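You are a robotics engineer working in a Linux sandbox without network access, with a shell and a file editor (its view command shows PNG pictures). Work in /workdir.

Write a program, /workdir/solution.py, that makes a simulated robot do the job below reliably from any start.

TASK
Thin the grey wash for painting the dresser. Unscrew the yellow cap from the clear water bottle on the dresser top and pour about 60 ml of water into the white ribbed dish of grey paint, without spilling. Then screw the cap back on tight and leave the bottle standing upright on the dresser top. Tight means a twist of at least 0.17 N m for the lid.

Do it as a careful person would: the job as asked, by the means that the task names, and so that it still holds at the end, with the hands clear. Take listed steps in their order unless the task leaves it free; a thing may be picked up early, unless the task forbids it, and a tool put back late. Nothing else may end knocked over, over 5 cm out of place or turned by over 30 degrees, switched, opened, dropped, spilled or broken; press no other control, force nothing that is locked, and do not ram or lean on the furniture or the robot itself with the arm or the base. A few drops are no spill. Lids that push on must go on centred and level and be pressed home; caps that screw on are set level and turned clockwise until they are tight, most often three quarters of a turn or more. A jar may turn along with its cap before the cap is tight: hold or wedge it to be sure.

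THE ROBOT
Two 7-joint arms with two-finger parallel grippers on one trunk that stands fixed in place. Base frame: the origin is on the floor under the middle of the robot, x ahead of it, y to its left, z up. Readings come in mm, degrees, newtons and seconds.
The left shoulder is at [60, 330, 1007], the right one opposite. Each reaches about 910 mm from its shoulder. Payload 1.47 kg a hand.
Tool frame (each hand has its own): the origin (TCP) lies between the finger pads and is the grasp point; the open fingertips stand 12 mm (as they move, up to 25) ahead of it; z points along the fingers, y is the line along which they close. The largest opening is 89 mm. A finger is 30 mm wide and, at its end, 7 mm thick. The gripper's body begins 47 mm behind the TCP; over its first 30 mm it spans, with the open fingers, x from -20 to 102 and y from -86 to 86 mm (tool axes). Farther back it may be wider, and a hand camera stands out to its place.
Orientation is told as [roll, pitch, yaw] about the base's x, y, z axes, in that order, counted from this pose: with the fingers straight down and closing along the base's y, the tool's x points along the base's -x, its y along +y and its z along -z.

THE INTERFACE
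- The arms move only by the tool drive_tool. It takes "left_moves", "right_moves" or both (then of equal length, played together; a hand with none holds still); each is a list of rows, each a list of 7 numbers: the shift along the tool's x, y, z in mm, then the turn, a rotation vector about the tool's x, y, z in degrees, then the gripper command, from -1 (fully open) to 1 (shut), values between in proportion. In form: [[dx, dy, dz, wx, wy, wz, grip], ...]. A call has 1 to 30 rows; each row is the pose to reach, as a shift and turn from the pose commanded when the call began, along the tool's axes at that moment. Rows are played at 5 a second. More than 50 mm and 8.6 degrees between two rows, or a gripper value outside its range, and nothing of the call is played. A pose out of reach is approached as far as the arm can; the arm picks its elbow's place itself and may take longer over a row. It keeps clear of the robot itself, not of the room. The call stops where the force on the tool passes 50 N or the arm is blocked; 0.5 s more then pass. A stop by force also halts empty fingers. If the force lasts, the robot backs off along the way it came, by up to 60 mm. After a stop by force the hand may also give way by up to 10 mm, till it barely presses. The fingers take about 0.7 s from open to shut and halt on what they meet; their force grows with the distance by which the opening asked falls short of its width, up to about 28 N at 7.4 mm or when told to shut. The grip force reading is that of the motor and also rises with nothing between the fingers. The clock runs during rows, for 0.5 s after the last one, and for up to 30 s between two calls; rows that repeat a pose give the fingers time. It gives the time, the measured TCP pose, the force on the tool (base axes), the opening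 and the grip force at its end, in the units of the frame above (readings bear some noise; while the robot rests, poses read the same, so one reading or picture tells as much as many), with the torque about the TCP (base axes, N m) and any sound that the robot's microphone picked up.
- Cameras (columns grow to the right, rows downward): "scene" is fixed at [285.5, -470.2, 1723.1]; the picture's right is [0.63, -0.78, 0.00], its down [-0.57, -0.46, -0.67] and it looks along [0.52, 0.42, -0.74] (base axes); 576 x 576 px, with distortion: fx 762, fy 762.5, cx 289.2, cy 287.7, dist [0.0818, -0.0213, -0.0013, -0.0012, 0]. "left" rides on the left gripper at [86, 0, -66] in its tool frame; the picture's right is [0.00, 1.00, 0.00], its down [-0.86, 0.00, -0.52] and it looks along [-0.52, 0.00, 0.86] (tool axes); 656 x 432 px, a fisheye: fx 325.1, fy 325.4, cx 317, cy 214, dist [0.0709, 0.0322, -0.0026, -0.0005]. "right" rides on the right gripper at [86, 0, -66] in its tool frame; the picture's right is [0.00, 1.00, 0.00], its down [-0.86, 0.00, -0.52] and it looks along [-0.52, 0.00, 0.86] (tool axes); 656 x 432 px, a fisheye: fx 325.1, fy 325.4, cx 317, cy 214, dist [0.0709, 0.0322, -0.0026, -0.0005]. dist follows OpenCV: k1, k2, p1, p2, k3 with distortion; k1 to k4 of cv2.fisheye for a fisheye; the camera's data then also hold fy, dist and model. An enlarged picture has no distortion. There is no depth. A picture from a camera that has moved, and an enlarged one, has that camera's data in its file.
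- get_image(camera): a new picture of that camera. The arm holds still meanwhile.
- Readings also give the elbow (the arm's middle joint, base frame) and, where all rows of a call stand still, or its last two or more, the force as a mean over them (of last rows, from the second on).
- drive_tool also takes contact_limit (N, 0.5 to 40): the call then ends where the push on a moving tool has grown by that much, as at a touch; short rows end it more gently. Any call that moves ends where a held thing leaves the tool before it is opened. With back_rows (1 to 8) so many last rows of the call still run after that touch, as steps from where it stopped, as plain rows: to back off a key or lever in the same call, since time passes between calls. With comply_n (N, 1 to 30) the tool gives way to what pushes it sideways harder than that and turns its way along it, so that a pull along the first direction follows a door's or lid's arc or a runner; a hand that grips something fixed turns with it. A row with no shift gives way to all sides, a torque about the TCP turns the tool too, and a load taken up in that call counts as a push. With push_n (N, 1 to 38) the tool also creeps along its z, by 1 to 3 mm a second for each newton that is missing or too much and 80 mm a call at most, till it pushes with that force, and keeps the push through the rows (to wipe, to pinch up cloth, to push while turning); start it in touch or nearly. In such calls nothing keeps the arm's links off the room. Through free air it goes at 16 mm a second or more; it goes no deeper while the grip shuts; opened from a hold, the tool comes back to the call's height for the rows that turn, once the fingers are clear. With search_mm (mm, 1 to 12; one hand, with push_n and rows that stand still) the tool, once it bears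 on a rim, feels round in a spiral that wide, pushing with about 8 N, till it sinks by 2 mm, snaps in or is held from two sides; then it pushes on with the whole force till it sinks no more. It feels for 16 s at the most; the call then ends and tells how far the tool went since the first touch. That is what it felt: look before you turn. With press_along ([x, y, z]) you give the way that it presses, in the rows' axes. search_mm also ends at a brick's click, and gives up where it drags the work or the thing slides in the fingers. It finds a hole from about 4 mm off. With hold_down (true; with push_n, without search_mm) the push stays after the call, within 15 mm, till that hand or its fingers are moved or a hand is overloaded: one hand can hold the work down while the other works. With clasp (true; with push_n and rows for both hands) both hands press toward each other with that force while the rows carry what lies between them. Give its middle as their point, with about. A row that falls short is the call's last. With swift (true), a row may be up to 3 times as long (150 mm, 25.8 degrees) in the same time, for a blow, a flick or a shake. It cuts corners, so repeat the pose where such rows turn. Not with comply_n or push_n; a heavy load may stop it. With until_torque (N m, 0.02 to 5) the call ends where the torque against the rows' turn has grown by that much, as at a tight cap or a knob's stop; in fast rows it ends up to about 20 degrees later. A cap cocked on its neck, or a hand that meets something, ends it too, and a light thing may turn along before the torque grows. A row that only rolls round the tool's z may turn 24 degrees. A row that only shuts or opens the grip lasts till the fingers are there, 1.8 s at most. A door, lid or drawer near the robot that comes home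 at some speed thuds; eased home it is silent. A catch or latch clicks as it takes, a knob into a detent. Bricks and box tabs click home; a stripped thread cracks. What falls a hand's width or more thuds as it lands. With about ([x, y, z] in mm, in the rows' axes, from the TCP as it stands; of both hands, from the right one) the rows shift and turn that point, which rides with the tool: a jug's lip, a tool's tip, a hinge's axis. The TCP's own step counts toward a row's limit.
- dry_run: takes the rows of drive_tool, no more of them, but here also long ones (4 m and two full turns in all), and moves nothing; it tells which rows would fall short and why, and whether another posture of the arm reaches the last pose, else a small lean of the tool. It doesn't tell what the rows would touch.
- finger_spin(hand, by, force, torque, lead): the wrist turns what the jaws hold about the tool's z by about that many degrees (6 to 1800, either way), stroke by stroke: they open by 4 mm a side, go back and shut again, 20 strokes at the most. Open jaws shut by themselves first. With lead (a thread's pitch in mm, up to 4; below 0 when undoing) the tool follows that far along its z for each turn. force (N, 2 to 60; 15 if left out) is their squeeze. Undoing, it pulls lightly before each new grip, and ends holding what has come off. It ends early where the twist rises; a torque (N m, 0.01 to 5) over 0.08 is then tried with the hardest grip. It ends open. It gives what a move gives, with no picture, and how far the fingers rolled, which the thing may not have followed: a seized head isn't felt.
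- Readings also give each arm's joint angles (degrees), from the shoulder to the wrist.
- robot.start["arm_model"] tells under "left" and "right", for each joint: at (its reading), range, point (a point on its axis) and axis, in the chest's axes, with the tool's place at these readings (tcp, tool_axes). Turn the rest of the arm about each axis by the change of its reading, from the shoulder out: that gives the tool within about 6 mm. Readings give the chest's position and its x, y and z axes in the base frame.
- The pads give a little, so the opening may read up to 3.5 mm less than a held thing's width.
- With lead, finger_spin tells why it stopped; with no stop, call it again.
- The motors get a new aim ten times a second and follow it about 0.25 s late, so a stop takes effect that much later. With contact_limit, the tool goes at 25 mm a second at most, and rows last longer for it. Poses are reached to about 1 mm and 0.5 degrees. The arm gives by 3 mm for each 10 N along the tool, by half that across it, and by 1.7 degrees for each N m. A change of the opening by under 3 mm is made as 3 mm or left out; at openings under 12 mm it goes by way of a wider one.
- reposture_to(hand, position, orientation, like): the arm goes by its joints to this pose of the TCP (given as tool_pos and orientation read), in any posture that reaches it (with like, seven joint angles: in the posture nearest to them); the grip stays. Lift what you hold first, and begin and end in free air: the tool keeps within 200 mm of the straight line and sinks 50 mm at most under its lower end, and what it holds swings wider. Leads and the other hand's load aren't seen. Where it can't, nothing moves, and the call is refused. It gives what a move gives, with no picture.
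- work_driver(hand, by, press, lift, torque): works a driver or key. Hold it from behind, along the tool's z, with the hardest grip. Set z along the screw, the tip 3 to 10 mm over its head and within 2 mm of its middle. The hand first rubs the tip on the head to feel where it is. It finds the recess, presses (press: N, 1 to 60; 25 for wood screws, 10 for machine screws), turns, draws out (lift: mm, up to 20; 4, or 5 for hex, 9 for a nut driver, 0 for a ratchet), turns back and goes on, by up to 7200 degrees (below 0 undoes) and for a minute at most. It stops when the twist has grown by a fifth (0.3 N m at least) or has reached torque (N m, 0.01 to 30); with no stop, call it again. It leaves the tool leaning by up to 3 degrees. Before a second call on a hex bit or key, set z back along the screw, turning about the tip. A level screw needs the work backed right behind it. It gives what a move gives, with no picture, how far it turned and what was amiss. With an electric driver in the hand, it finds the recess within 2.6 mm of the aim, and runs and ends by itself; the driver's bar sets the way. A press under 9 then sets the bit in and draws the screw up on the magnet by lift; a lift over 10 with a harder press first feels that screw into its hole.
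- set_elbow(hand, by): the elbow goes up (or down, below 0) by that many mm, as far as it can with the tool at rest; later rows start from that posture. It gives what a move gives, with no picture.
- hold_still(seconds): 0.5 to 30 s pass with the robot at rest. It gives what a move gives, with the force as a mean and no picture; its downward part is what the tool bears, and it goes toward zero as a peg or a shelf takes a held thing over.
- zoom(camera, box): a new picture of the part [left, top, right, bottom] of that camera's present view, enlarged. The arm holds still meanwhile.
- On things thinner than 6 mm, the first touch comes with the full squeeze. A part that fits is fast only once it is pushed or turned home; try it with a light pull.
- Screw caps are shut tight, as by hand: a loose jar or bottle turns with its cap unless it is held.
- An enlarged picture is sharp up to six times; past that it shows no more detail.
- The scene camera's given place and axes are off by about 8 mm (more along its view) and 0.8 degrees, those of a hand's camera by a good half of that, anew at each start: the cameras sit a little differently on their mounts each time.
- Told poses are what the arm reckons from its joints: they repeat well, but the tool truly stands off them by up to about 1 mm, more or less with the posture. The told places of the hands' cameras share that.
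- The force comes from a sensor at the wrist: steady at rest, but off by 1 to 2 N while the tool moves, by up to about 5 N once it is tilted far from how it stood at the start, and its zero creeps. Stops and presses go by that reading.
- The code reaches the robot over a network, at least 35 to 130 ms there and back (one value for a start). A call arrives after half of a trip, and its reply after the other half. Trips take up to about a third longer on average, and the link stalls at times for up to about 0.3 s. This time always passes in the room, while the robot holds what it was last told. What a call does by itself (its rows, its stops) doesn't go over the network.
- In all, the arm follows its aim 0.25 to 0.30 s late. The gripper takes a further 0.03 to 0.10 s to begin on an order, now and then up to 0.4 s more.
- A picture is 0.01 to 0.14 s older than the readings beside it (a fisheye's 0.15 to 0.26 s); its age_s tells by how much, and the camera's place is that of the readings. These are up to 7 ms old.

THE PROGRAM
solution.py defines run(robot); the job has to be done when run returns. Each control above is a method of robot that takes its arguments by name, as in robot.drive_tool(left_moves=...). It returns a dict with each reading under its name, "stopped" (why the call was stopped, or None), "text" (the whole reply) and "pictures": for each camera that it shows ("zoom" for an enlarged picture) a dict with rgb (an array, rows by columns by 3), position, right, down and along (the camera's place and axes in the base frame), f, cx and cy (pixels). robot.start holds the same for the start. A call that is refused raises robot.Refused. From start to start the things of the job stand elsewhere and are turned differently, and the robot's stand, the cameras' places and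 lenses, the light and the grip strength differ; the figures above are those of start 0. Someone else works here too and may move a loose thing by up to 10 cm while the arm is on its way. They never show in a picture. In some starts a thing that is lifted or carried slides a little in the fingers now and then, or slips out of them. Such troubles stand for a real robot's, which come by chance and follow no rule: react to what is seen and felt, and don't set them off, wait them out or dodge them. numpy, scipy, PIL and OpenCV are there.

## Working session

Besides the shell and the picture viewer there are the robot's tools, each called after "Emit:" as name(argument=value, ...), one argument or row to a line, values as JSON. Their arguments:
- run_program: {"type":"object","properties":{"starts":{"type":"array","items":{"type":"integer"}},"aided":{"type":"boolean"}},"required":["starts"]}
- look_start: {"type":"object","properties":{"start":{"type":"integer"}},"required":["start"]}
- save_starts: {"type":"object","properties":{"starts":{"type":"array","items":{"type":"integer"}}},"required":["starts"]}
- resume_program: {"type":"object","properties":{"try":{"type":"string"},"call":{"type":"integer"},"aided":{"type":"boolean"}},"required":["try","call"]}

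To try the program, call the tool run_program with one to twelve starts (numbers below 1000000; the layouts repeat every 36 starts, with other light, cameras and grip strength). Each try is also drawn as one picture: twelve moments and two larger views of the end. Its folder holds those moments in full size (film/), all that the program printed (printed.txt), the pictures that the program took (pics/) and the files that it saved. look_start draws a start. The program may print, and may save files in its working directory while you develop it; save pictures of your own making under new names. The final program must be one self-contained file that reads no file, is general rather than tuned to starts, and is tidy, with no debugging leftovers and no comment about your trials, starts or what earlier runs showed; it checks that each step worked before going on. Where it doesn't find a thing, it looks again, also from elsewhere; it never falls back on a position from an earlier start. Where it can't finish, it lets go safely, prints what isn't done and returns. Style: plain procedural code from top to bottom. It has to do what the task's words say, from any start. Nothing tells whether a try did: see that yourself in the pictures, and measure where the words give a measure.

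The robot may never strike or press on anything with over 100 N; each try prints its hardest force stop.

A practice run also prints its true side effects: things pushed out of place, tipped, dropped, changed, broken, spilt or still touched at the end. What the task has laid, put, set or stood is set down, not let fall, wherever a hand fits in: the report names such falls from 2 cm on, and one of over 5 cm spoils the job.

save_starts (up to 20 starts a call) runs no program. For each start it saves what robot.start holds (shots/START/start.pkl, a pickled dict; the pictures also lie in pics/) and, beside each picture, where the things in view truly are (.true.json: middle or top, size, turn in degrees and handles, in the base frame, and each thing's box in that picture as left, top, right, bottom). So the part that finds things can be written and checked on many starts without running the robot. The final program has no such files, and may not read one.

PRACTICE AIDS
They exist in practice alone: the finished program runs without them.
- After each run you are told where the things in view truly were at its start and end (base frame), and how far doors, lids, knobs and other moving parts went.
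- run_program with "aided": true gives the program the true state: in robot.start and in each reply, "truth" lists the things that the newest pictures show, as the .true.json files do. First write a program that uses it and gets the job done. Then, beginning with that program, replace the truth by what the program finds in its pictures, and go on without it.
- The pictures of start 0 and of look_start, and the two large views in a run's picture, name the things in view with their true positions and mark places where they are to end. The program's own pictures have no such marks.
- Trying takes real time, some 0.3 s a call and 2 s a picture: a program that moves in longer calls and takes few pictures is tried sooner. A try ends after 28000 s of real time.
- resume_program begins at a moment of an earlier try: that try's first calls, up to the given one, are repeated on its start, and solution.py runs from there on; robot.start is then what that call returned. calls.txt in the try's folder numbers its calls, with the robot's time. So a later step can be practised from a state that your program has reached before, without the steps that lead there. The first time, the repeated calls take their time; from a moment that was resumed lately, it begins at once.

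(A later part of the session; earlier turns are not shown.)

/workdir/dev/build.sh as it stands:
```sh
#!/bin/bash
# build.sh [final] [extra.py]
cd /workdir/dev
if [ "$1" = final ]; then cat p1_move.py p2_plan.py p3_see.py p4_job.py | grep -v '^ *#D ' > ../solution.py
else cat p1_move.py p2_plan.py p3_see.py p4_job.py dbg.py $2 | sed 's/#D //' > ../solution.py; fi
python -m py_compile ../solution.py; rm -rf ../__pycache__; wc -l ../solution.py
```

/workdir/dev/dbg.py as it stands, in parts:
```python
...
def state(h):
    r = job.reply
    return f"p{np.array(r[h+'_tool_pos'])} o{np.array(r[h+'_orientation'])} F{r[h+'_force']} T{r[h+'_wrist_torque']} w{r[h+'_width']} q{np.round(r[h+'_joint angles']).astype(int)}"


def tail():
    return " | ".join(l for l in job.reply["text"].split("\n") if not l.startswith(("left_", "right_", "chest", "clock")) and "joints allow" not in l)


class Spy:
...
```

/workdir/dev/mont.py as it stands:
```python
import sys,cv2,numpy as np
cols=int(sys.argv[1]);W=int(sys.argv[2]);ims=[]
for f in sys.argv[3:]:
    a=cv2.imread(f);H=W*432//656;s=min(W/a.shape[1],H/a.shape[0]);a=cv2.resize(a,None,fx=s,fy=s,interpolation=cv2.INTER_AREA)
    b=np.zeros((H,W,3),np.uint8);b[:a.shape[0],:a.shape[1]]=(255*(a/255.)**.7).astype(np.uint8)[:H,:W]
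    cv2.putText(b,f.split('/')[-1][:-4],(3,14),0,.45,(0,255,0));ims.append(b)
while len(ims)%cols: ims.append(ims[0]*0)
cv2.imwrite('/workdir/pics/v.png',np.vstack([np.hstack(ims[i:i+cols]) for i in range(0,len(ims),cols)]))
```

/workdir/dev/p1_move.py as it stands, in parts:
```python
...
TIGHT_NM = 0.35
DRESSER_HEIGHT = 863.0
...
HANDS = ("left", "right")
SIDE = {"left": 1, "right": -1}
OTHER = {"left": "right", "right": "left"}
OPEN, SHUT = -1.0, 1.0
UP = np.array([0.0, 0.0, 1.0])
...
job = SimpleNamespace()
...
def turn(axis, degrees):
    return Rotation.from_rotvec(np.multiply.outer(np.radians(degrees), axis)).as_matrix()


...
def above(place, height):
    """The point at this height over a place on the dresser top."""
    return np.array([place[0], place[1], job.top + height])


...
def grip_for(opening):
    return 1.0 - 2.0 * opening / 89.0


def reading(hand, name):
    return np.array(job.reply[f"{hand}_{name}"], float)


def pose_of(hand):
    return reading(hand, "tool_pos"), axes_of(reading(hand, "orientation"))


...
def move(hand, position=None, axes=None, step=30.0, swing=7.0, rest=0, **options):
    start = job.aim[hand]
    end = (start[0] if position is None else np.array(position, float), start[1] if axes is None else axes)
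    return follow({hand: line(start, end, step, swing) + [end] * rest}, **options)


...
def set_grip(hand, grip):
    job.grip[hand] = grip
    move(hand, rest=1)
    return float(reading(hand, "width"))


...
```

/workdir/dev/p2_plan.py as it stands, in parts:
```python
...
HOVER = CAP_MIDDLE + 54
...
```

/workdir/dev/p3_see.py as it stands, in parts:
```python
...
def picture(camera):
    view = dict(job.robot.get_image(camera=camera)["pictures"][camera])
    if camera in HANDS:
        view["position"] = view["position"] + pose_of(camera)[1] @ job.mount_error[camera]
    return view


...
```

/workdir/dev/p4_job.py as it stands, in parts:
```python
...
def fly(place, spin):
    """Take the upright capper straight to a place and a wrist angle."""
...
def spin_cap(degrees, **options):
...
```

Emit:
run_program(
  starts=[132,133,134,135,136,137,138,139,140,141,142,143],
)

```text
start 132: the program ran to its end; ended at 306 s after 242 calls; force stops 0; side effects: none; picture: runs/031_start132/film.png
truly, at the start (base frame, mm): water bottle middle [505.0, 359.0, 964.0], turned -46.0 degrees; paint dish middle [747.0, -33.0, 888.0], turned -4.0 degrees; lid middle [505.0, 359.0, 1063.0], turned -46.0 degrees; paint brush middle [610.0, -130.0, 871.0], turned -90.0 degrees
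truly, at the end (base frame, mm): water bottle middle [593.0, 83.0, 964.0], turned -51.0 degrees; paint dish middle [747.0, -33.0, 888.0], turned -4.0 degrees; lid middle [593.0, 83.0, 1063.0], turned -45.0 degrees; paint brush middle [610.0, -130.0, 871.0], turned -90.0 degrees
truly, parts that move: long drawer slides from 0 (shut) to 300 (open) mm: 0 at the start, 0 to 0 on the way, 0 at the end; left small drawer slides from 0 (shut) to 300 (open) mm: 0 at the start, 0 to 0 on the way, 0 at the end
Poured about 60 ml.
The cap is on and tight.

start 133: the program ran to its end; ended at 343 s after 248 calls; force stops 0; side effects: none; picture: runs/031_start133/film.png
truly, at the start (base frame, mm): water bottle middle [554.0, 47.0, 964.0], turned 86.0 degrees; paint dish middle [886.0, -238.0, 888.0], turned -9.0 degrees; lid middle [554.0, 47.0, 1063.0], turned 86.0 degrees
truly, at the end (base frame, mm): water bottle middle [553.0, 49.0, 964.0], turned 81.0 degrees; paint dish middle [886.0, -238.0, 888.0], turned -9.0 degrees; lid middle [553.0, 49.0, 1063.0], turned 86.0 degrees
truly, parts that move: long drawer slides from 0 (shut) to 300 (open) mm: 0 at the start, 0 to 0 on the way, 0 at the end; keepsake box lid turns from 0 (shut) to 100 (open) degrees: -0 at the start, -0 to -0 on the way, -0 at the end
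Poured about 65 ml.
The cap is on and tight.

start 134: the program ran to its end; ended at 332 s after 245 calls; force stops 0; side effects: none; picture: runs/031_start134/film.png
truly, at the start (base frame, mm): water bottle middle [595.0, 247.0, 964.0], turned 144.0 degrees; paint dish middle [828.0, -14.0, 888.0], turned 60.0 degrees; lid middle [595.0, 247.0, 1063.0], turned 144.0 degrees
truly, at the end (base frame, mm): water bottle middle [594.0, 249.0, 964.0], turned 145.0 degrees; paint dish middle [828.0, -14.0, 888.0], turned 60.0 degrees; lid middle [594.0, 249.0, 1063.0], turned 108.0 degrees; paint brush middle [610.0, -138.0, 871.0], turned -90.0 degrees
truly, parts that move: long drawer slides from 0 (shut) to 300 (open) mm: 0 at the start, 0 to 0 on the way, 0 at the end; keepsake box lid turns from 0 (shut) to 100 (open) degrees: -0 at the start, -0 to -0 on the way, -0 at the end
Poured about 62 ml.
The cap is on and tight.

start 135: the program ran to its end; ended at 391 s after 290 calls; force stops 0; side effects: none; picture: runs/031_start135/film.png
truly, at the start (base frame, mm): water bottle middle [667.0, 269.0, 964.0], turned 103.0 degrees; paint dish middle [867.0, -92.0, 888.0], turned 137.0 degrees; lid middle [667.0, 269.0, 1063.0], turned 103.0 degrees
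truly, at the end (base frame, mm): water bottle middle [619.0, 151.0, 964.0], turned 110.0 degrees; paint dish middle [867.0, -92.0, 888.0], turned 137.0 degrees; lid middle [619.0, 151.0, 1063.0], turned 117.0 degrees
truly, parts that move: long drawer slides from 0 (shut) to 300 (open) mm: 0 at the start, 0 to 0 on the way, 0 at the end; keepsake box lid turns from 0 (shut) to 100 (open) degrees: -0 at the start, -0 to -0 on the way, -0 at the end
The bottle has slid in the fingers.
Poured about 59 ml.
The cap is on and tight.

start 136: the program ran to its end; ended at 336 s after 242 calls; force stops 0; side effects: none; picture: runs/031_start136/film.png
truly, at the start (base frame, mm): water bottle middle [633.0, 247.0, 964.0], turned -144.0 degrees; paint dish middle [778.0, 52.0, 888.0], turned 65.0 degrees; lid middle [633.0, 247.0, 1063.0], turned -144.0 degrees; paint brush middle [610.0, -194.0, 871.0], turned -90.0 degrees
truly, at the end (base frame, mm): water bottle middle [632.0, 249.0, 964.0], turned -143.0 degrees; paint dish middle [778.0, 52.0, 888.0], turned 65.0 degrees; lid middle [632.0, 249.0, 1063.0], turned -138.0 degrees; paint brush middle [610.0, -194.0, 871.0], turned -90.0 degrees
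truly, parts that move: long drawer slides from 0 (shut) to 300 (open) mm: 0 at the start, 0 to 0 on the way, 0 at the end; left small drawer slides from 0 (shut) to 300 (open) mm: 0 at the start, 0 to 0 on the way, 0 at the end; lamp knob turns from 0 (shut) to 90 (open) degrees: 0 at the start, 0 to 0 on the way, 0 at the end
Poured about 59 ml.
The cap is on and tight.

start 137: the program ran to its end; ended at 293 s after 219 calls; force stops 0; side effects: none; picture: runs/031_start137/film.png
truly, at the start (base frame, mm): water bottle middle [565.0, 132.0, 964.0], turned 106.0 degrees; paint dish middle [724.0, -51.0, 888.0], turned -45.0 degrees; lid middle [565.0, 132.0, 1063.0], turned 106.0 degrees; paint brush middle [510.0, -300.0, 871.0], turned -90.0 degrees
truly, at the end (base frame, mm): water bottle middle [564.0, 134.0, 964.0], turned 108.0 degrees; paint dish middle [724.0, -51.0, 888.0], turned -45.0 degrees; lid middle [564.0, 134.0, 1063.0], turned 113.0 degrees; paint brush middle [510.0, -300.0, 871.0], turned -90.0 degrees
truly, parts that move: long drawer slides from 0 (shut) to 300 (open) mm: 0 at the start, 0 to 0 on the way, 0 at the end; keepsake box lid turns from 0 (shut) to 100 (open) degrees: -0 at the start, -0 to -0 on the way, -0 at the end
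Poured about 61 ml.
The cap is on and tight.

start 138: the program ran to its end; ended at 324 s after 234 calls; force stops 0; side effects: none; picture: runs/031_start138/film.png
truly, at the start (base frame, mm): water bottle middle [552.0, 166.0, 964.0], turned -160.0 degrees; paint dish middle [840.0, -208.0, 888.0], turned -109.0 degrees; lid middle [552.0, 166.0, 1063.0], turned -160.0 degrees
truly, at the end (base frame, mm): water bottle middle [553.0, 172.0, 964.0], turned -155.0 degrees; paint dish middle [840.0, -208.0, 888.0], turned -110.0 degrees; lid middle [553.0, 172.0, 1063.0], turned -153.0 degrees
truly, parts that move: long drawer slides from 0 (shut) to 300 (open) mm: 0 at the start, 0 to 0 on the way, 0 at the end; keepsake box lid turns from 0 (shut) to 100 (open) degrees: -0 at the start, -0 to -0 on the way, -0 at the end
Poured about 67 ml.
The cap is on and tight.

start 139: the program ran to its end; ended at 508 s after 306 calls; force stops 0; side effects: none; picture: runs/031_start139/film.png
truly, at the start (base frame, mm): water bottle middle [546.0, 252.0, 964.0], turned -123.0 degrees; paint dish middle [563.0, 108.0, 888.0], turned 95.0 degrees; lid middle [546.0, 252.0, 1063.0], turned -123.0 degrees
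truly, at the end (base frame, mm): water bottle middle [490.0, -11.0, 964.0], turned -145.0 degrees; paint dish middle [564.0, 108.0, 888.0], turned 95.0 degrees; lid middle [490.0, -11.0, 1063.0], turned 77.0 degrees; paint brush middle [560.0, -189.0, 871.0], turned -90.0 degrees
truly, parts that move: left small drawer slides from 0 (shut) to 300 (open) mm: 0 at the start, 0 to 0 on the way, 0 at the end; long drawer slides from 0 (shut) to 300 (open) mm: 0 at the start, 0 to 0 on the way, 0 at the end
The bottle has slid in the fingers.
Poured about 61 ml.
The cap is on and tight.

start 140: the program ran to its end; ended at 364 s after 258 calls; force stops 0; side effects: none; picture: runs/031_start140/film.png
truly, at the start (base frame, mm): water bottle middle [555.0, 334.0, 964.0], turned 4.0 degrees; paint dish middle [550.0, 196.0, 888.0], turned 5.0 degrees; lid middle [555.0, 334.0, 1063.0], turned 4.0 degrees; paint brush middle [610.0, -115.0, 871.0], turned -90.0 degrees
truly, at the end (base frame, mm): water bottle middle [526.0, 33.0, 964.0], turned -15.0 degrees; paint dish middle [550.0, 196.0, 888.0], turned 5.0 degrees; lid middle [526.0, 33.0, 1063.0], turned -4.0 degrees; paint brush middle [610.0, -115.0, 871.0], turned -90.0 degrees
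truly, parts that move: left small drawer slides from 0 (shut) to 300 (open) mm: 0 at the start, 0 to 0 on the way, 0 at the end; long drawer slides from 0 (shut) to 300 (open) mm: 0 at the start, 0 to 0 on the way, 0 at the end
Poured about 60 ml.
The cap is on and tight.

start 141: the program ran to its end; ended at 364 s after 267 calls; force stops 0; side effects: none; picture: runs/031_start141/film.png
truly, at the start (base frame, mm): water bottle middle [659.0, -173.0, 964.0], turned 147.0 degrees; paint dish middle [788.0, -275.0, 888.0], turned -24.0 degrees; lid middle [659.0, -173.0, 1063.0], turned 147.0 degrees
truly, at the end (base frame, mm): water bottle middle [581.0, 41.0, 964.0], turned 158.0 degrees; paint dish middle [788.0, -275.0, 888.0], turned -24.0 degrees; lid middle [581.0, 41.0, 1063.0], turned 163.0 degrees
truly, parts that move: keepsake box lid turns from 0 (shut) to 100 (open) degrees: -0 at the start, -0 to -0 on the way, -0 at the end; long drawer slides from 0 (shut) to 300 (open) mm: 0 at the start, 0 to 0 on the way, 0 at the end
Poured about 60 ml.
The cap is on and tight.

start 142: the program ran to its end; ended at 352 s after 246 calls; force stops 0; side effects: none; picture: runs/031_start142/film.png
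truly, at the start (base frame, mm): water bottle middle [598.0, 130.0, 964.0], turned -51.0 degrees; paint dish middle [761.0, 22.0, 888.0], turned 44.0 degrees; lid middle [598.0, 130.0, 1063.0], turned -51.0 degrees
truly, at the end (base frame, mm): water bottle middle [597.0, 132.0, 964.0], turned -46.0 degrees; paint dish middle [761.0, 22.0, 888.0], turned 44.0 degrees; lid middle [597.0, 132.0, 1063.0], turned -43.0 degrees; paint brush middle [560.0, -130.0, 871.0], turned -90.0 degrees
truly, parts that move: long drawer slides from 0 (shut) to 300 (open) mm: 0 at the start, 0 to 0 on the way, 0 at the end; keepsake box lid turns from 0 (shut) to 100 (open) degrees: -0 at the start, -0 to -0 on the way, -0 at the end
Poured about 61 ml.
The cap is on and tight.

start 143: the program ran to its end; ended at 330 s after 233 calls; force stops 0; side effects: none; picture: runs/031_start143/film.png
truly, at the start (base frame, mm): water bottle middle [817.0, -118.0, 964.0], turned -8.0 degrees; paint dish middle [512.0, -83.0, 888.0], turned -95.0 degrees
truly, at the end (base frame, mm): water bottle middle [571.0, -242.0, 964.0], turned -56.0 degrees; paint dish middle [512.0, -83.0, 888.0], turned -95.0 degrees; lid middle [571.0, -242.0, 1063.0], turned -51.0 degrees
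truly, parts that move: long drawer slides from 0 (shut) to 300 (open) mm: 0 at the start, 0 to 0 on the way, 0 at the end; keepsake box lid turns from 0 (shut) to 100 (open) degrees: -0 at the start, -0 to -0 on the way, -0 at the end
Poured about 60 ml.
The cap is on and tight.
```

```bash
cd /workdir/runs; for r in 031_start134 031_start139 031_start137; do echo == $r; grep -n "finger_spin" -B1 -A2 $r/calls.txt | cut -c1-260; done
```

```text
== 031_start134
54-54 68.0 s drive_tool
55:55 85.7 s finger_spin
56-56 86.7 s drive_tool
57-57 88.3 s drive_tool
--
226-226 289.5 s drive_tool
227:227 307.9 s finger_spin
228-228 308.9 s drive_tool
229-229 310.2 s drive_tool
== 031_start139
71-71 104.4 s drive_tool
72:72 122.8 s finger_spin
73-73 123.9 s drive_tool
74-74 125.5 s drive_tool
--
286-286 402.4 s drive_tool
287:287 445.2 s finger_spin
288:288 483.8 s finger_spin
289-289 484.8 s drive_tool
290-290 486.1 s drive_tool
== 031_start137
54-54 65.4 s drive_tool
55:55 84.0 s finger_spin
56-56 85.0 s drive_tool
57-57 86.6 s drive_tool
--
200-200 251.5 s drive_tool
201:201 269.2 s finger_spin
202-202 270.3 s drive_tool
203-203 271.5 s drive_tool
```

```bash
cd /workdir/dev; python d13.py 031; grep -h "spun 720" ../runs/02[0-8]*/log.txt | sed 's/.*spun 720 //' | sed 's/p\[.*fingers rolled//' | cut -c1-140 | awk '{printf "%.1f %s %s %s %s|", $1,$3,$5,$6,$NF}' | fold -w 200
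```

```text
/workdir/runs/031_start143 no pair
0.0 262.0 strokes: 3 for|0.7 261.0 strokes: 3 for|0.9 267.0 strokes: 3 for|-0.3 269.0 strokes: 3 for|-0.1 261.0 strokes: 3 for|-0.5 261.0 strokes: 3 for|0.9 261.0 strokes: 3 for|0.2 254.0 strokes: 3 f
or|-0.5 266.0 strokes: 3 for|0.2 260.0 strokes: 3 for|0.4 262.0 strokes: 3 for|0.8 265.0 strokes: 3 for|1.0 266.0 strokes: 3 for|-0.2 260.0 strokes: 3 for|0.5 262.0 strokes: 3 for|1.0 261.0 strokes: 3
 for|0.1 261.0 strokes: 3 for|-0.1 254.0 strokes: 3 for|0.2 268.0 strokes: 3 for|0.9 261.0 strokes: 3 for|0.0 265.0 strokes: 3 for|-0.5 261.0 strokes: 3 for|0.7 253.0 strokes: 4 for|-0.3 265.0 strokes
: 3 for|-1.4 261.0 strokes: 3 for|0.7 262.0 strokes: 3 for|0.9 260.0 strokes: 3 for|0.3 261.0 strokes: 3 for|0.0 253.0 strokes: 3 for|-1.0 260.0 strokes: 3 for|0.5 262.0 strokes: 3 for|0.6 268.0 strok
es: 3 for|1.1 262.0 strokes: 3 for|0.0 261.0 strokes: 3 for|0.6 262.0 strokes: 3 for|0.5 266.0 strokes: 3 for|1.7 262.0 strokes: 3 for|0.9 267.0 strokes: 3 for|-0.7 260.0 strokes: 3 for|0.5 261.0 stro
kes: 3 for|-0.2 267.0 strokes: 3 for|0.0 267.0 strokes: 3 for|0.4 262.0 strokes: 3 for|0.9 261.0 strokes: 3 for|0.8 254.0 strokes: 3 for|-0.1 261.0 strokes: 3 for|1.1 261.0 strokes: 3 for|0.5 260.0 st
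rokes: 3 for|0.0 261.0 strokes: 3 for|0.8 254.0 strokes: 3 for|0.8 253.0 strokes: 3 for|
```

View /workdir/pics/v.png

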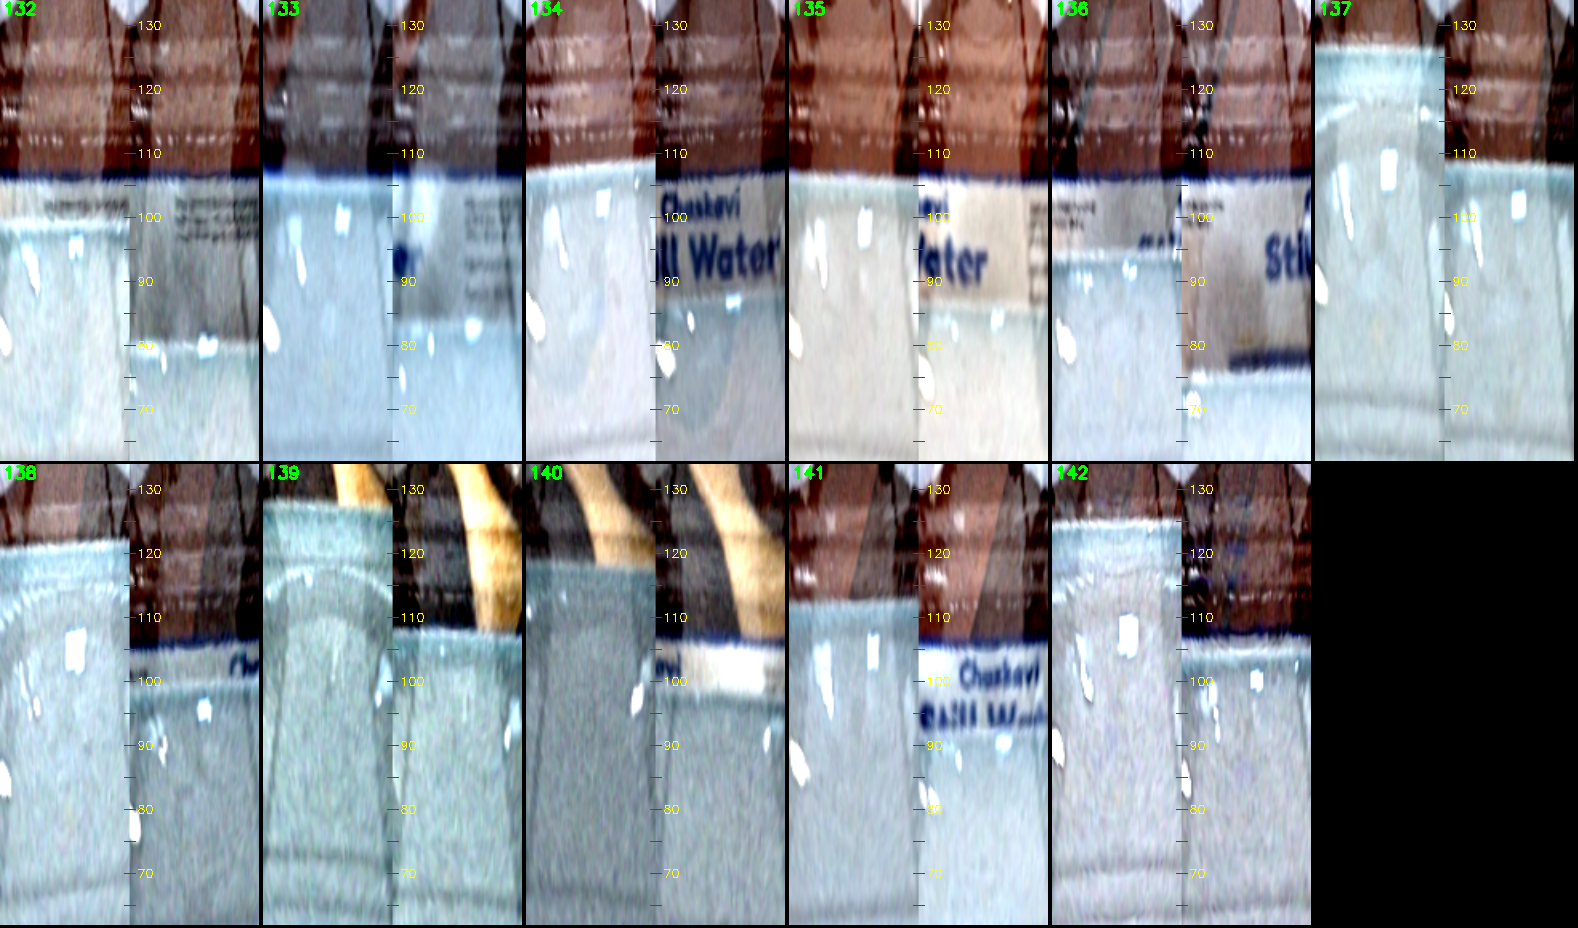

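```bash
cd /workdir/dev; cat boot.py; grep -l until_torque x*.py e*.py; cat x1.py | head -50; sed -n 255,292p ../runs/031_start139/calls.txt | tr '\n' ';'
```

```text
def boot(robot, holder, bottle, tight):
    job.robot, job.reply, job.top = Spy(robot), robot.start, DRESSER_HEIGHT
    job.capped, job.slid, job.tilt = False, 0.0, 0.0
    job.reply = robot.hold_still(seconds=0.5)
    job.aim = {hand: pose_of(hand) for hand in HANDS}
    job.grip = {hand: SHUT for hand in HANDS}
    job.shoulder = {hand: np.array([60, SIDE[hand] * 330, 1007.]) for hand in HANDS}
    job.holder, job.capper, job.bottle, job.tight_height = holder, OTHER[holder], np.array(bottle), tight


def lid():
    t = {x["name"]: x for x in job.robot.get_image(camera=job.capper).get("truth") or []}
    return [(t[n]["centre"], t[n]["tilt"]) for n in ("lid", "water bottle") if n in t]


e4.py


def boot(robot, holder, bottle, tight):
    job.robot, job.reply, job.top = Spy(robot), robot.start, DRESSER_HEIGHT
    job.capped, job.slid, job.tilt = False, 0.0, 0.0
    job.reply = robot.hold_still(seconds=0.5)
    job.aim = {hand: pose_of(hand) for hand in HANDS}
    job.grip = {hand: SHUT for hand in HANDS}
    job.shoulder = {hand: np.array([60, SIDE[hand] * 330, 1007.]) for hand in HANDS}
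    job.holder, job.capper, job.bottle, job.tight_height = holder, OTHER[holder], np.array(bottle), tight


def lid():
    t = {x["name"]: x for x in job.robot.get_image(camera=job.capper).get("truth") or []}
    return [(t[n]["centre"], t[n]["tilt"]) for n in ("lid", "water bottle") if n in t]


def run(robot):
    boot(robot, "left", [510.4, -180.7], 1065.6)
    hand = job.capper
    axes = job.aim[hand][1]
    neck = np.array([512.1, -188.2])
    for off in ((0, 0), (1, -0.5), (-1, 0), (2.5, -0.5), (0.5, 2), (0.5, -3), (-2.5, 1.5), (4, 0)):
        tight = np.append(neck + off, job.tight_height)
        settle(hand, tight + 20 * UP, axes)
        touched = move(hand, tight - 6 * UP, step=2, contact_limit=3.0)
        note("OFF", off, "touch", job.aim[hand][0] - np.append(neck, job.tight_height), reading(hand, "force"), lid())
        move(hand, rest=1, push_n=8.0, search_mm=4.0)
        note("   searched", job.aim[hand][0] - np.append(neck, job.tight_height), reading(hand, "force"), reading(hand, "width"), tail(), lid())
        move(hand, job.aim[hand][0] + 18 * UP, step=5)
255 334.1 s drive_tool;256 335.5 s drive_tool;257 336.8 s drive_tool;258 338.6 s drive_tool;259 341.6 s drive_tool;260 342.8 s hold_still;261 342.9 s get_image;262 346.2 s drive_tool;263 349.5 s drive_tool;264 350.6 s hold_still;265 350.7 s get_image;266 352.0 s drive_tool;267 353.1 s hold_still;268 354.1 s drive_tool;269 355.3 s hold_still;270 356.3 s drive_tool;271 359.3 s drive_tool;272 376.7 s drive_tool;273 379.4 s drive_tool;274 381.2 s drive_tool;275 384.7 s drive_tool;276 387.9 s drive_tool;277 389.1 s hold_still;278 389.2 s get_image;279 392.5 s drive_tool;280 395.7 s drive_tool;281 396.9 s hold_still;282 397.0 s get_image;283 397.9 s drive_tool;284 399.0 s hold_still;285 401.2 s drive_tool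;286 402.4 s drive_tool;287 445.2 s finger_spin;288 483.8 s finger_spin;289 484.8 s drive_tool;290 486.1 s drive_tool;291 487.6 s drive_tool;292 489.9 s drive_tool;
```

```bash
cd /workdir/dev; cat > x7.py <<'EOF'

def lid():
    t = {x["name"]: x for x in job.robot.get_image(camera=job.capper).get("truth") or []}
    return [(t[n]["centre"], t[n]["tilt"], t[n]["yaw"]) for n in ("lid", "water bottle") if n in t]


def run(robot):
    job.robot, job.reply, job.top = Spy(robot), robot.start, DRESSER_HEIGHT
    job.reply = robot.hold_still(seconds=0.5)
    job.aim = {hand: pose_of(hand) for hand in HANDS}
    job.grip = {hand: SHUT for hand in HANDS}
    job.tilt = 0
    job.mount_error = {hand: np.zeros(3) for hand in HANDS}
    job.shoulder = {hand: np.array([60, SIDE[hand] * 330, 1007.]) for hand in HANDS}
    job.capper = hand = min(HANDS, key=lambda h: job.aim[h][1][2, 2]); job.holder = OTHER[hand]
    print(state(hand), lid())
    for _ in range(6):
        s = spin_cap(300, torque=TIGHT_NM)
        print(state(hand), tail(), lid())
        if s:
            break
    set_grip(hand, SHUT)
    p, a = job.aim[hand]
    out = []
    for k in range(10):
        move(hand, p, a @ turn(UP, -1.5 * k), rest=1)
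        out.append(reading(hand, "wrist_torque")[2])
    print("back-turn torque", np.round(out, 2).tolist(), lid())
EOF
./build.sh dbg x7.py
```

```text
1639 ../solution.py
```

Emit:
resume_program(
  try="031_start139",
  call=286,
  aided=true,
)

```text
start 139: the program ran to its end; ended at 520 s after 22 calls; force stops 0; side effects: water is still touched; water/cap is still touched; picture: runs/032_start139/film.png
truly, at the start (base frame, mm): water bottle middle [546.0, 252.0, 964.0], turned -123.0 degrees; paint dish middle [563.0, 108.0, 888.0], turned 95.0 degrees; lid middle [546.0, 252.0, 1063.0], turned -123.0 degrees
truly, at the end (base frame, mm): water bottle middle [490.0, -11.0, 965.0], turned -145.0 degrees; paint dish middle [564.0, 108.0, 888.0], turned 95.0 degrees; lid middle [490.0, -11.0, 1063.0], turned 13.0 degrees; paint brush middle [560.0, -189.0, 871.0], turned -90.0 degrees; long drawer middle [592.0, 0.0, 692.0], slid to 0.0 (shut 0.0, open 300.0)
truly, parts that move: left small drawer slides from 0 (shut) to 300 (open) mm: 0 at the start, 0 to 0 on the way, 0 at the end; long drawer slides from 0 (shut) to 300 (open) mm: 0 at the start, 0 to 0 on the way, 0 at the end
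p[ 489.6  -10.1 1070. ] o[ 0.2 -0.1  6.8] F[-0.9, 0.0, 0.8] T[-0.06, -0.15, 0.0] w31.7 q[  16   12   24   86   -5   83 -147] [([493.0, -10.0, 1067.0], 29, 133.0), ([490.0, -11.0, 965.0], 1, -145.0)]
p[ 490.3   -9.9 1070. ] o[-0.2  0.2 66.8] F[-1.1, 0.4, 0.4] T[-0.05, -0.16, 0.0] w47.2 q[ 35  12   2  85  -1  83 150] fingers rolled: 300.0 | strokes: 2 [([492.0, -7.0, 1067.0], 28, -167.0), ([490.0, -11.0, 965.0], 1, -145.0)]
p[ 489.8  -10.8 1069.4] o[ -0.4   0.4 126.8] F[-1.0, 0.3, 0.7] T[-0.05, -0.13, -0.01] w47.2 q[30 11  8 86 -2 82 91] fingers rolled: 300.0 | strokes: 3 [([488.0, -8.0, 1067.0], 25, -105.0), ([490.0, -11.0, 965.0], 1, -145.0)]
p[ 489.8  -10.7 1069.7] o[   0.     0.2 -173.8] F[-0.9, 0.4, 0.6] T[-0.06, -0.12, -0.01] w47.2 q[25 12 14 86 -3 82 32] fingers rolled: 300.0 | strokes: 3 [([490.0, -11.0, 1066.0], 1, -90.0), ([490.0, -11.0, 965.0], 1, -145.0)]
p[ 489.4  -10.9 1066.1] o[   0.3    1.4 -150.9] F[-1.3, 0.6, 0.4] T[-0.08, -0.18, -0.02] w46.7 q[23 10 16 88 -3 80 10] fingers rolled: 249.0 | strokes: 5 | stopped: the twist at the wrist rose to the torque asked for [([490.0, -11.0, 1063.0], 0, 0.0), ([490.0, -11.0, 965.0], 0, -145.0)]
back-turn torque [-0.05, -0.31, -0.31, -0.31, -0.29, -0.31, -0.28, -0.27, -0.25, -0.23] [([490.0, -11.0, 1063.0], 0, 13.0), ([490.0, -11.0, 965.0], 0, -145.0)]
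```

Emit:
resume_program(
  try="031_start134",
  call=226,
  aided=true,
)

```text
start 134: the program ran to its end; ended at 335 s after 18 calls; force stops 0; side effects: water is still touched; water/cap is still touched; picture: runs/033_start134/film.png
truly, at the start (base frame, mm): water bottle middle [595.0, 247.0, 964.0], turned 144.0 degrees; paint dish middle [828.0, -14.0, 888.0], turned 60.0 degrees; lid middle [595.0, 247.0, 1063.0], turned 144.0 degrees
truly, at the end (base frame, mm): water bottle middle [594.0, 249.0, 965.0], turned 146.0 degrees; paint dish middle [828.0, -14.0, 888.0], turned 60.0 degrees; lid middle [594.0, 249.0, 1063.0], turned 122.0 degrees; folded t-shirt middle [698.0, 325.0, 664.0], turned -90.0 degrees; long drawer middle [642.0, 50.0, 692.0], slid to 0.0 (shut 0.0, open 300.0); dinner candle middle [790.0, 534.0, 1089.0], turned -90.0 degrees; wooden candle block middle [767.0, 600.0, 948.0], turned -71.0 degrees; folded t-shirt middle [698.0, 10.0, 664.0], turned -90.0 degrees; paint brush middle [610.0, -138.0, 871.0], turned -90.0 degrees
truly, parts that move: long drawer slides from 0 (shut) to 300 (open) mm: 0 at the start, 0 to 0 on the way, 0 at the end; keepsake box lid turns from 0 (shut) to 100 (open) degrees: -0 at the start, -0 to -0 on the way, -0 at the end
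p[ 594.4  249.4 1070.5] o[  0.5   0.  -39.2] F[0.4, 0.6, 0.1] T[-0.09, 0.05, -0.01] w30.8 q[ 17  12  -9  85   2  83 148] [([594.0, 248.0, 1067.0], 0, 61.0), ([594.0, 249.0, 965.0], 0, 145.0)]
p[ 595.1  250.3 1065.1] o[ 0.4 -0.2 20.7] F[0.1, 0.4, 0.3] T[-0.07, 0.01, -0.01] w45.6 q[  -5   13   16   85   -4   82 -148] fingers rolled: 300.0 | strokes: 2 [([594.0, 248.0, 1063.0], 0, 122.0), ([594.0, 249.0, 965.0], 0, 145.0)]
p[ 594.3  250.2 1065.9] o[  -0.2    0.1 -174.7] F[0.3, 0.1, 0.2] T[-0.03, 0.04, -0.01] w45.6 q[ 7 12  2 85 -1 82 14] fingers rolled: 1.0 | strokes: 2 | stopped: the twist at the wrist rose to the torque asked for [([594.0, 249.0, 1063.0], 0, 109.0), ([594.0, 249.0, 965.0], 0, 145.0)]
back-turn torque [-0.02, -0.32, -0.3, -0.3, -0.31, -0.3, -0.28, -0.25, -0.23, -0.22] [([594.0, 249.0, 1063.0], 0, 122.0), ([594.0, 249.0, 965.0], 0, 146.0)]
```

```bash
cd /workdir/dev; ls ../runs/031_start139/pics/*.png | tail -12; python mont.py 3 520 $(ls ../runs/031_start139/pics/*.png | tail -7 | head -6)
```

```text
../runs/031_start139/pics/243_left.png
../runs/031_start139/pics/249_left.png
../runs/031_start139/pics/256_left.png
../runs/031_start139/pics/262_left.png
../runs/031_start139/pics/269_left.png
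../runs/031_start139/pics/271_left.png
../runs/031_start139/pics/283_left.png
../runs/031_start139/pics/295_right.png
../runs/031_start139/pics/299_right.png
../runs/031_start139/pics/313_right.png
../runs/031_start139/pics/318_right.png
../runs/031_start139/pics/340_left.png
```

View /workdir/pics/v.png

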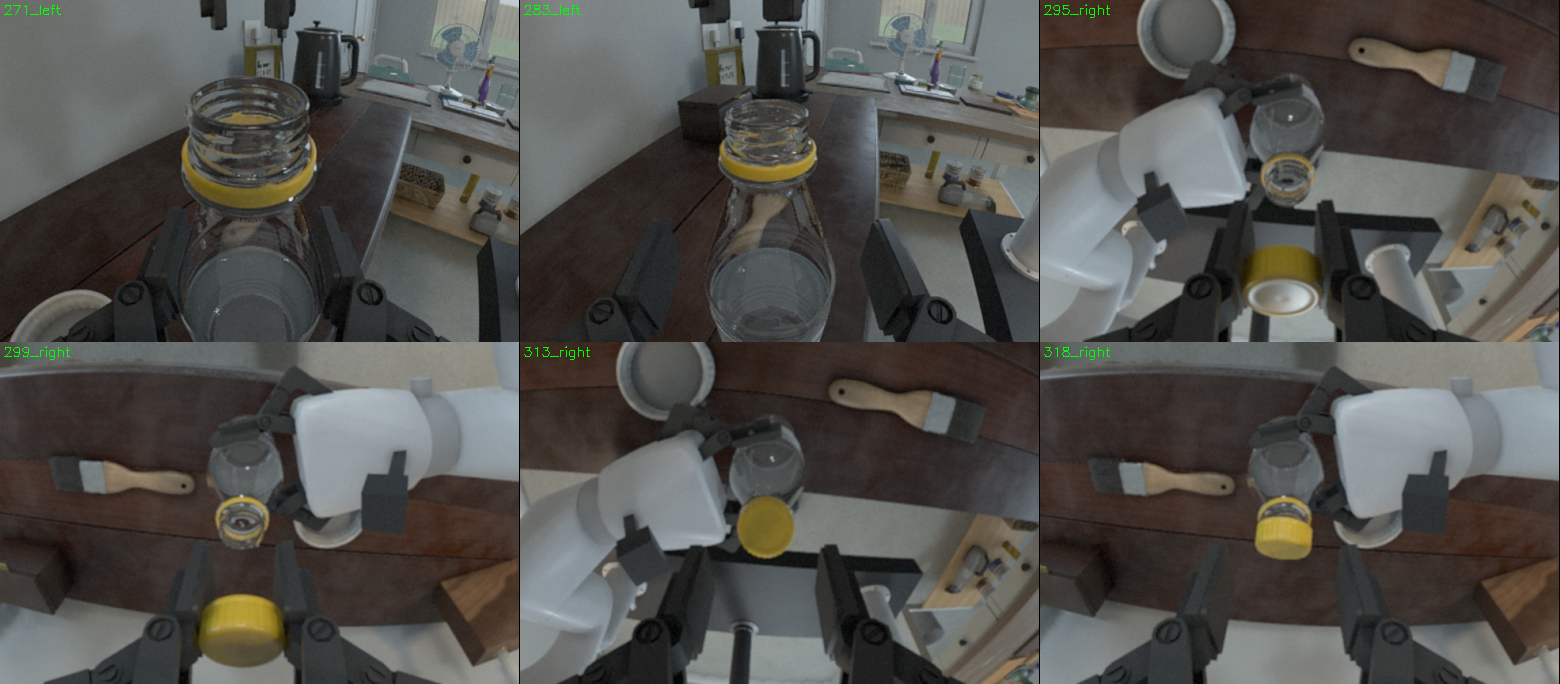

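```bash
cd /workdir/dev; cat > xb.py <<'EOF'

def lid():
    t = {x["name"]: x for x in job.robot.get_image(camera=job.capper).get("truth") or []}
    p, a = pose_of(job.capper)
    return [(t[n]["centre"], t[n]["tilt"], t[n]["yaw"]) for n in ("lid", "water bottle") if n in t], "rel", a.T @ (np.array(t["lid"]["centre"]) - p) if "lid" in t else None


def boot(robot):
    job.robot, job.reply, job.top = Spy(robot), robot.start, DRESSER_HEIGHT
    job.reply = robot.hold_still(seconds=0.5)
    job.aim = {hand: pose_of(hand) for hand in HANDS}
    job.grip = {hand: SHUT for hand in HANDS}
    job.tilt = job.slid = 0
    job.capped = False
    job.mount_error = {hand: np.zeros(3) for hand in HANDS}
    job.shoulder = {hand: np.array([60, SIDE[hand] * 330, 1007.]) for hand in HANDS}
    job.capper = hand = min(HANDS, key=lambda h: job.aim[h][1][2, 2]); job.holder = OTHER[hand]
    job.bottle = job.aim[job.holder][0][:2]
    return hand
EOF
cat xb.py > x8.py; cat >> x8.py <<'EOF'


def run(robot):
    hand = boot(robot)
    print(state(hand), lid())
    for spin in (30, -150):
        fly(above(job.bottle, HOVER), spin)
        print(state(hand), lid())
EOF
./build.sh dbg x8.py; ls ../runs/031_start139/pics/*right.png; python mont.py 4 400 $(ls ../runs/031_start139/pics/*right.png | sed -n '3,8p') $(ls ../runs/031_start140/pics/*right.png | tail -2)
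```

```text
1638 ../solution.py
../runs/031_start139/pics/000_right.png
../runs/031_start139/pics/003_right.png
../runs/031_start139/pics/039_right.png
../runs/031_start139/pics/068_right.png
../runs/031_start139/pics/073_right.png
../runs/031_start139/pics/092_right.png
../runs/031_start139/pics/096_right.png
../runs/031_start139/pics/122_right.png
../runs/031_start139/pics/295_right.png
../runs/031_start139/pics/299_right.png
../runs/031_start139/pics/313_right.png
../runs/031_start139/pics/318_right.png
```

View /workdir/pics/v.png

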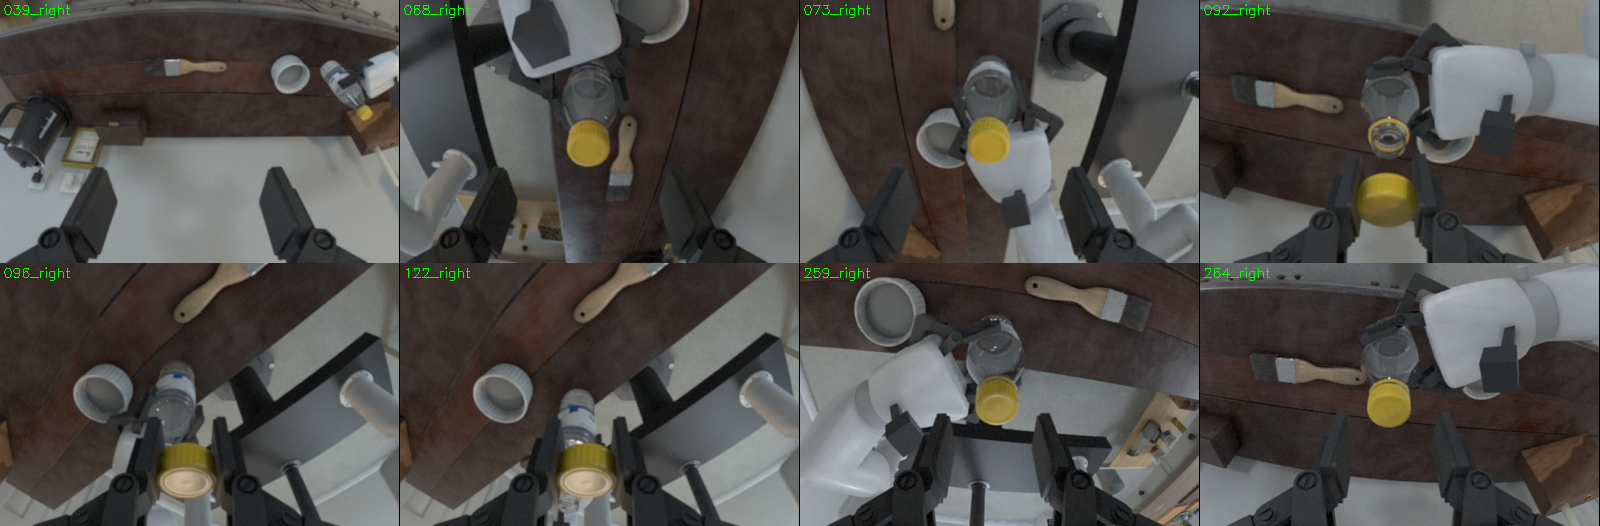

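Emit:
resume_program(
  try="031_start139",
  call=257,
  aided=true,
)

```text
start 139: the program ran to its end; ended at 347 s after 7 calls; force stops 0; side effects: water/cap is still touched; picture: runs/034_start139/film.png
truly, at the start (base frame, mm): water bottle middle [546.0, 252.0, 964.0], turned -123.0 degrees; paint dish middle [563.0, 108.0, 888.0], turned 95.0 degrees; lid middle [546.0, 252.0, 1063.0], turned -123.0 degrees
truly, at the end (base frame, mm): water bottle middle [490.0, -11.0, 964.0], turned -145.0 degrees; paint dish middle [564.0, 108.0, 888.0], turned 95.0 degrees; lid middle [490.0, -10.0, 1130.0], turned 135.0 degrees; paint brush middle [560.0, -189.0, 871.0], turned -90.0 degrees; long drawer middle [592.0, 0.0, 692.0], slid to 0.0 (shut 0.0, open 300.0)
truly, parts that move: left small drawer slides from 0 (shut) to 300 (open) mm: 0 at the start, 0 to 0 on the way, 0 at the end; long drawer slides from 0 (shut) to 300 (open) mm: 0 at the start, 0 to 0 on the way, 0 at the end
p[ 522.1  -69.3 1117.1] o[  0.1   0.3 137.7] F[-0.7, 0.2, 0.4] T[-0.02, -0.1, -0.01] w30.7 q[31 12 -2 77  0 91 72] ([([522.0, -69.0, 1125.0], 0, -94.0), ([490.0, -11.0, 964.0], 0, -145.0)], 'rel', array([-0.2, -0.1, -7.9]))
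p[ 488.9   -9.4 1116.4] o[   0.     0.  -173.1] F[-1.0, 0.3, 0.7] T[-0.03, -0.14, -0.01] w30.7 q[33 13  5 76 -1 91 31] ([([489.0, -10.0, 1126.0], 0, -44.0), ([490.0, -11.0, 964.0], 0, -145.0)], 'rel', array([ 0. ,  0.6, -9.6]))
p[ 489.4  -10.1 1115.9] o[0.1 0.1 6.7] F[-0.9, 0.4, 0.6] T[-0.05, -0.12, -0.01] w30.1 q[  18   14   22   76   -5   91 -147] ([([490.0, -10.0, 1130.0], 0, 135.0), ([490.0, -11.0, 964.0], 0, -145.0)], 'rel', array([ -0.6,   0.1, -14.1]))
```

```bash
cd /workdir/dev; cat xb.py > x8.py; cat >> x8.py <<'EOF'


def run(robot):
    hand = boot(robot)
    print(state(hand), lid(), tail())
    picture(job.holder)
    move(hand, push_n=8.0, search_mm=5.0, rest=1)
    print(state(hand), lid(), tail())
    picture(job.holder)
    set_grip(hand, grip_for(50))
    print(state(hand), lid(), tail())
    picture(job.holder)
    move(hand, above(job.aim[hand][0], HOVER), step=15, rest=2)
    print(state(hand), lid(), tail())
    picture(job.holder)
EOF
./build.sh dbg x8.py
```

```text
1645 ../solution.py
```

Emit:
resume_program(
  try="031_start139",
  call=271,
  aided=true,
)

```text
start 139: the program ran to its end; ended at 383 s after 12 calls; force stops 0; side effects: water is still touched; picture: runs/035_start139/film.png
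truly, at the start (base frame, mm): water bottle middle [546.0, 252.0, 964.0], turned -123.0 degrees; paint dish middle [563.0, 108.0, 888.0], turned 95.0 degrees; lid middle [546.0, 252.0, 1063.0], turned -123.0 degrees
truly, at the end (base frame, mm): water bottle middle [490.0, -11.0, 965.0], turned -145.0 degrees; paint dish middle [564.0, 108.0, 888.0], turned 95.0 degrees; lid middle [490.0, -10.0, 1066.0], turned 136.0 degrees; paint brush middle [560.0, -189.0, 871.0], turned -90.0 degrees; long drawer middle [592.0, 0.0, 692.0], slid to 0.0 (shut 0.0, open 300.0)
truly, parts that move: long drawer slides from 0 (shut) to 300 (open) mm: 0 at the start, 0 to 0 on the way, 0 at the end
p[ 489.9  -10.9 1057.9] o[-0.1 -0.1  7. ] F[-1.1, 0.1, 0.5] T[-0.04, -0.08, -0.01] w30.7 q[  17   12   22   88   -5   81 -147] ([([490.0, -11.0, 1066.0], 0, 136.0), ([490.0, -11.0, 965.0], 0, -145.0)], 'rel', array([-0.1, -0.1, -8.1])) 
p[ 493.2   -9.5 1058.2] o[-0.2  0.2  7.3] F[-9.6, -1.3, 8.6] T[-0.31, 0.13, -0.1] w30.7 q[  17   13   23   86   -5   82 -147] ([([494.0, -10.0, 1066.0], 1, 136.0), ([492.0, -11.0, 965.0], 1, -145.0)], 'rel', array([-0.7, -0.6, -7.8])) the right tool went since the first touch: [3.3, 1.2, 0.3]
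p[ 491.3   -9.1 1058.1] o[-0.5 -0.2  7.3] F[-0.9, 0.5, 0.5] T[-0.08, -0.12, -0.01] w49.6 q[  17   13   23   87   -6   81 -147] ([([490.0, -10.0, 1066.0], 0, 136.0), ([490.0, -11.0, 965.0], 0, -145.0)], 'rel', array([ 1.4, -0.8, -7.9])) 
p[ 497.1  -11.  1112. ] o[0.  0.  6.9] F[-0.8, 0.3, 0.3] T[-0.04, -0.11, -0.01] w49.6 q[  18   15   23   75   -6   91 -147] ([([490.0, -10.0, 1066.0], 0, 136.0), ([490.0, -11.0, 965.0], 0, -145.0)], 'rel', array([ 6.9,  1.8, 46. ]))
```

```bash
cd /workdir/dev; python mont.py 2 656 $(ls ../runs/035_start139/pics/*left.png | tail -4)
```

```text
(no output)
```

View /workdir/pics/v.png

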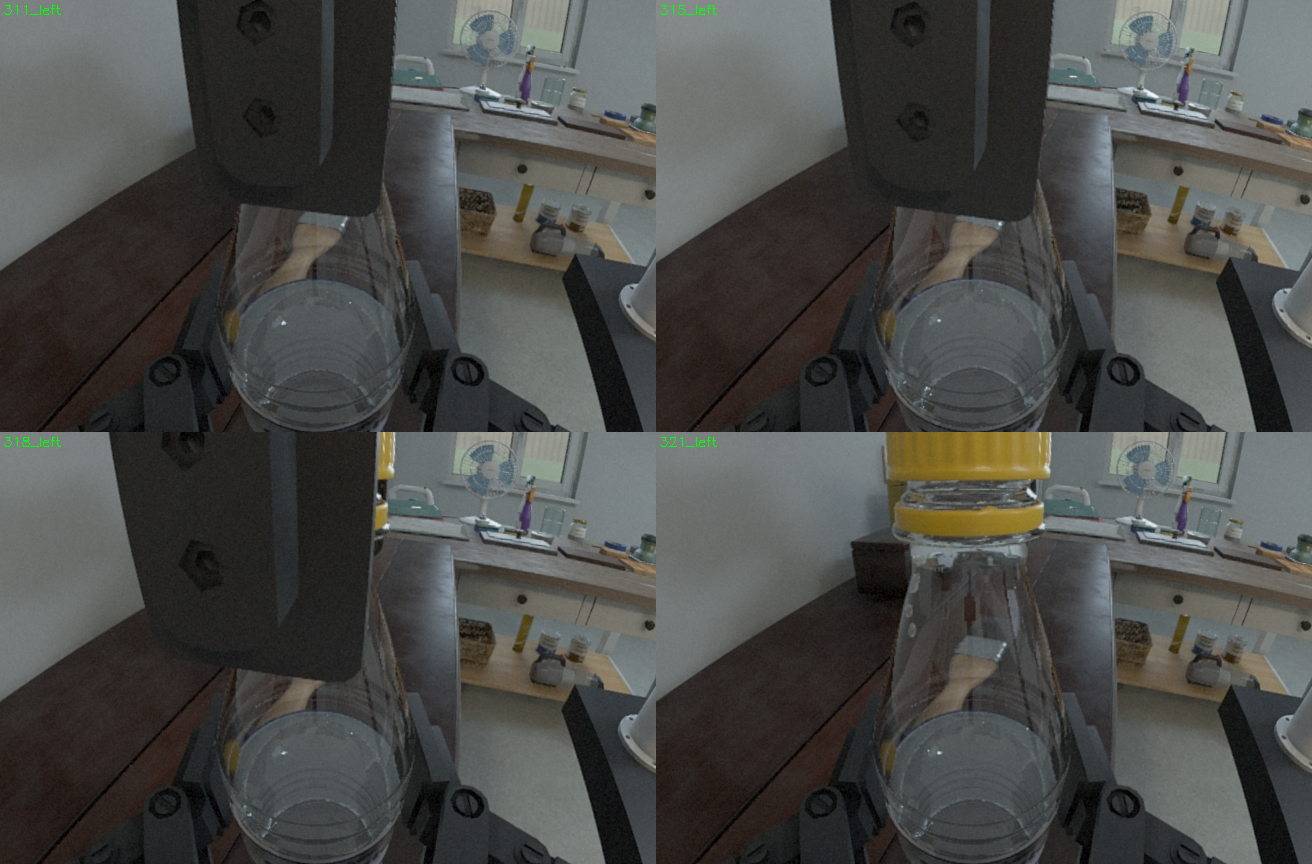

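```bash
cd /workdir/dev; cat xb.py > x8.py; cat >> x8.py <<'EOF'


def run(robot):
    hand = boot(robot)
    job.grip[hand] = grip_for(50)
    print(state(hand), lid(), tail())
    picture(job.holder)
    for k in range(5):
        move(hand, job.aim[hand][0] + 5 * UP, step=15, rest=1)
        print(state(hand), lid(), tail())
    picture(job.holder)
EOF
./build.sh dbg x8.py
```

```text
1641 ../solution.py
```

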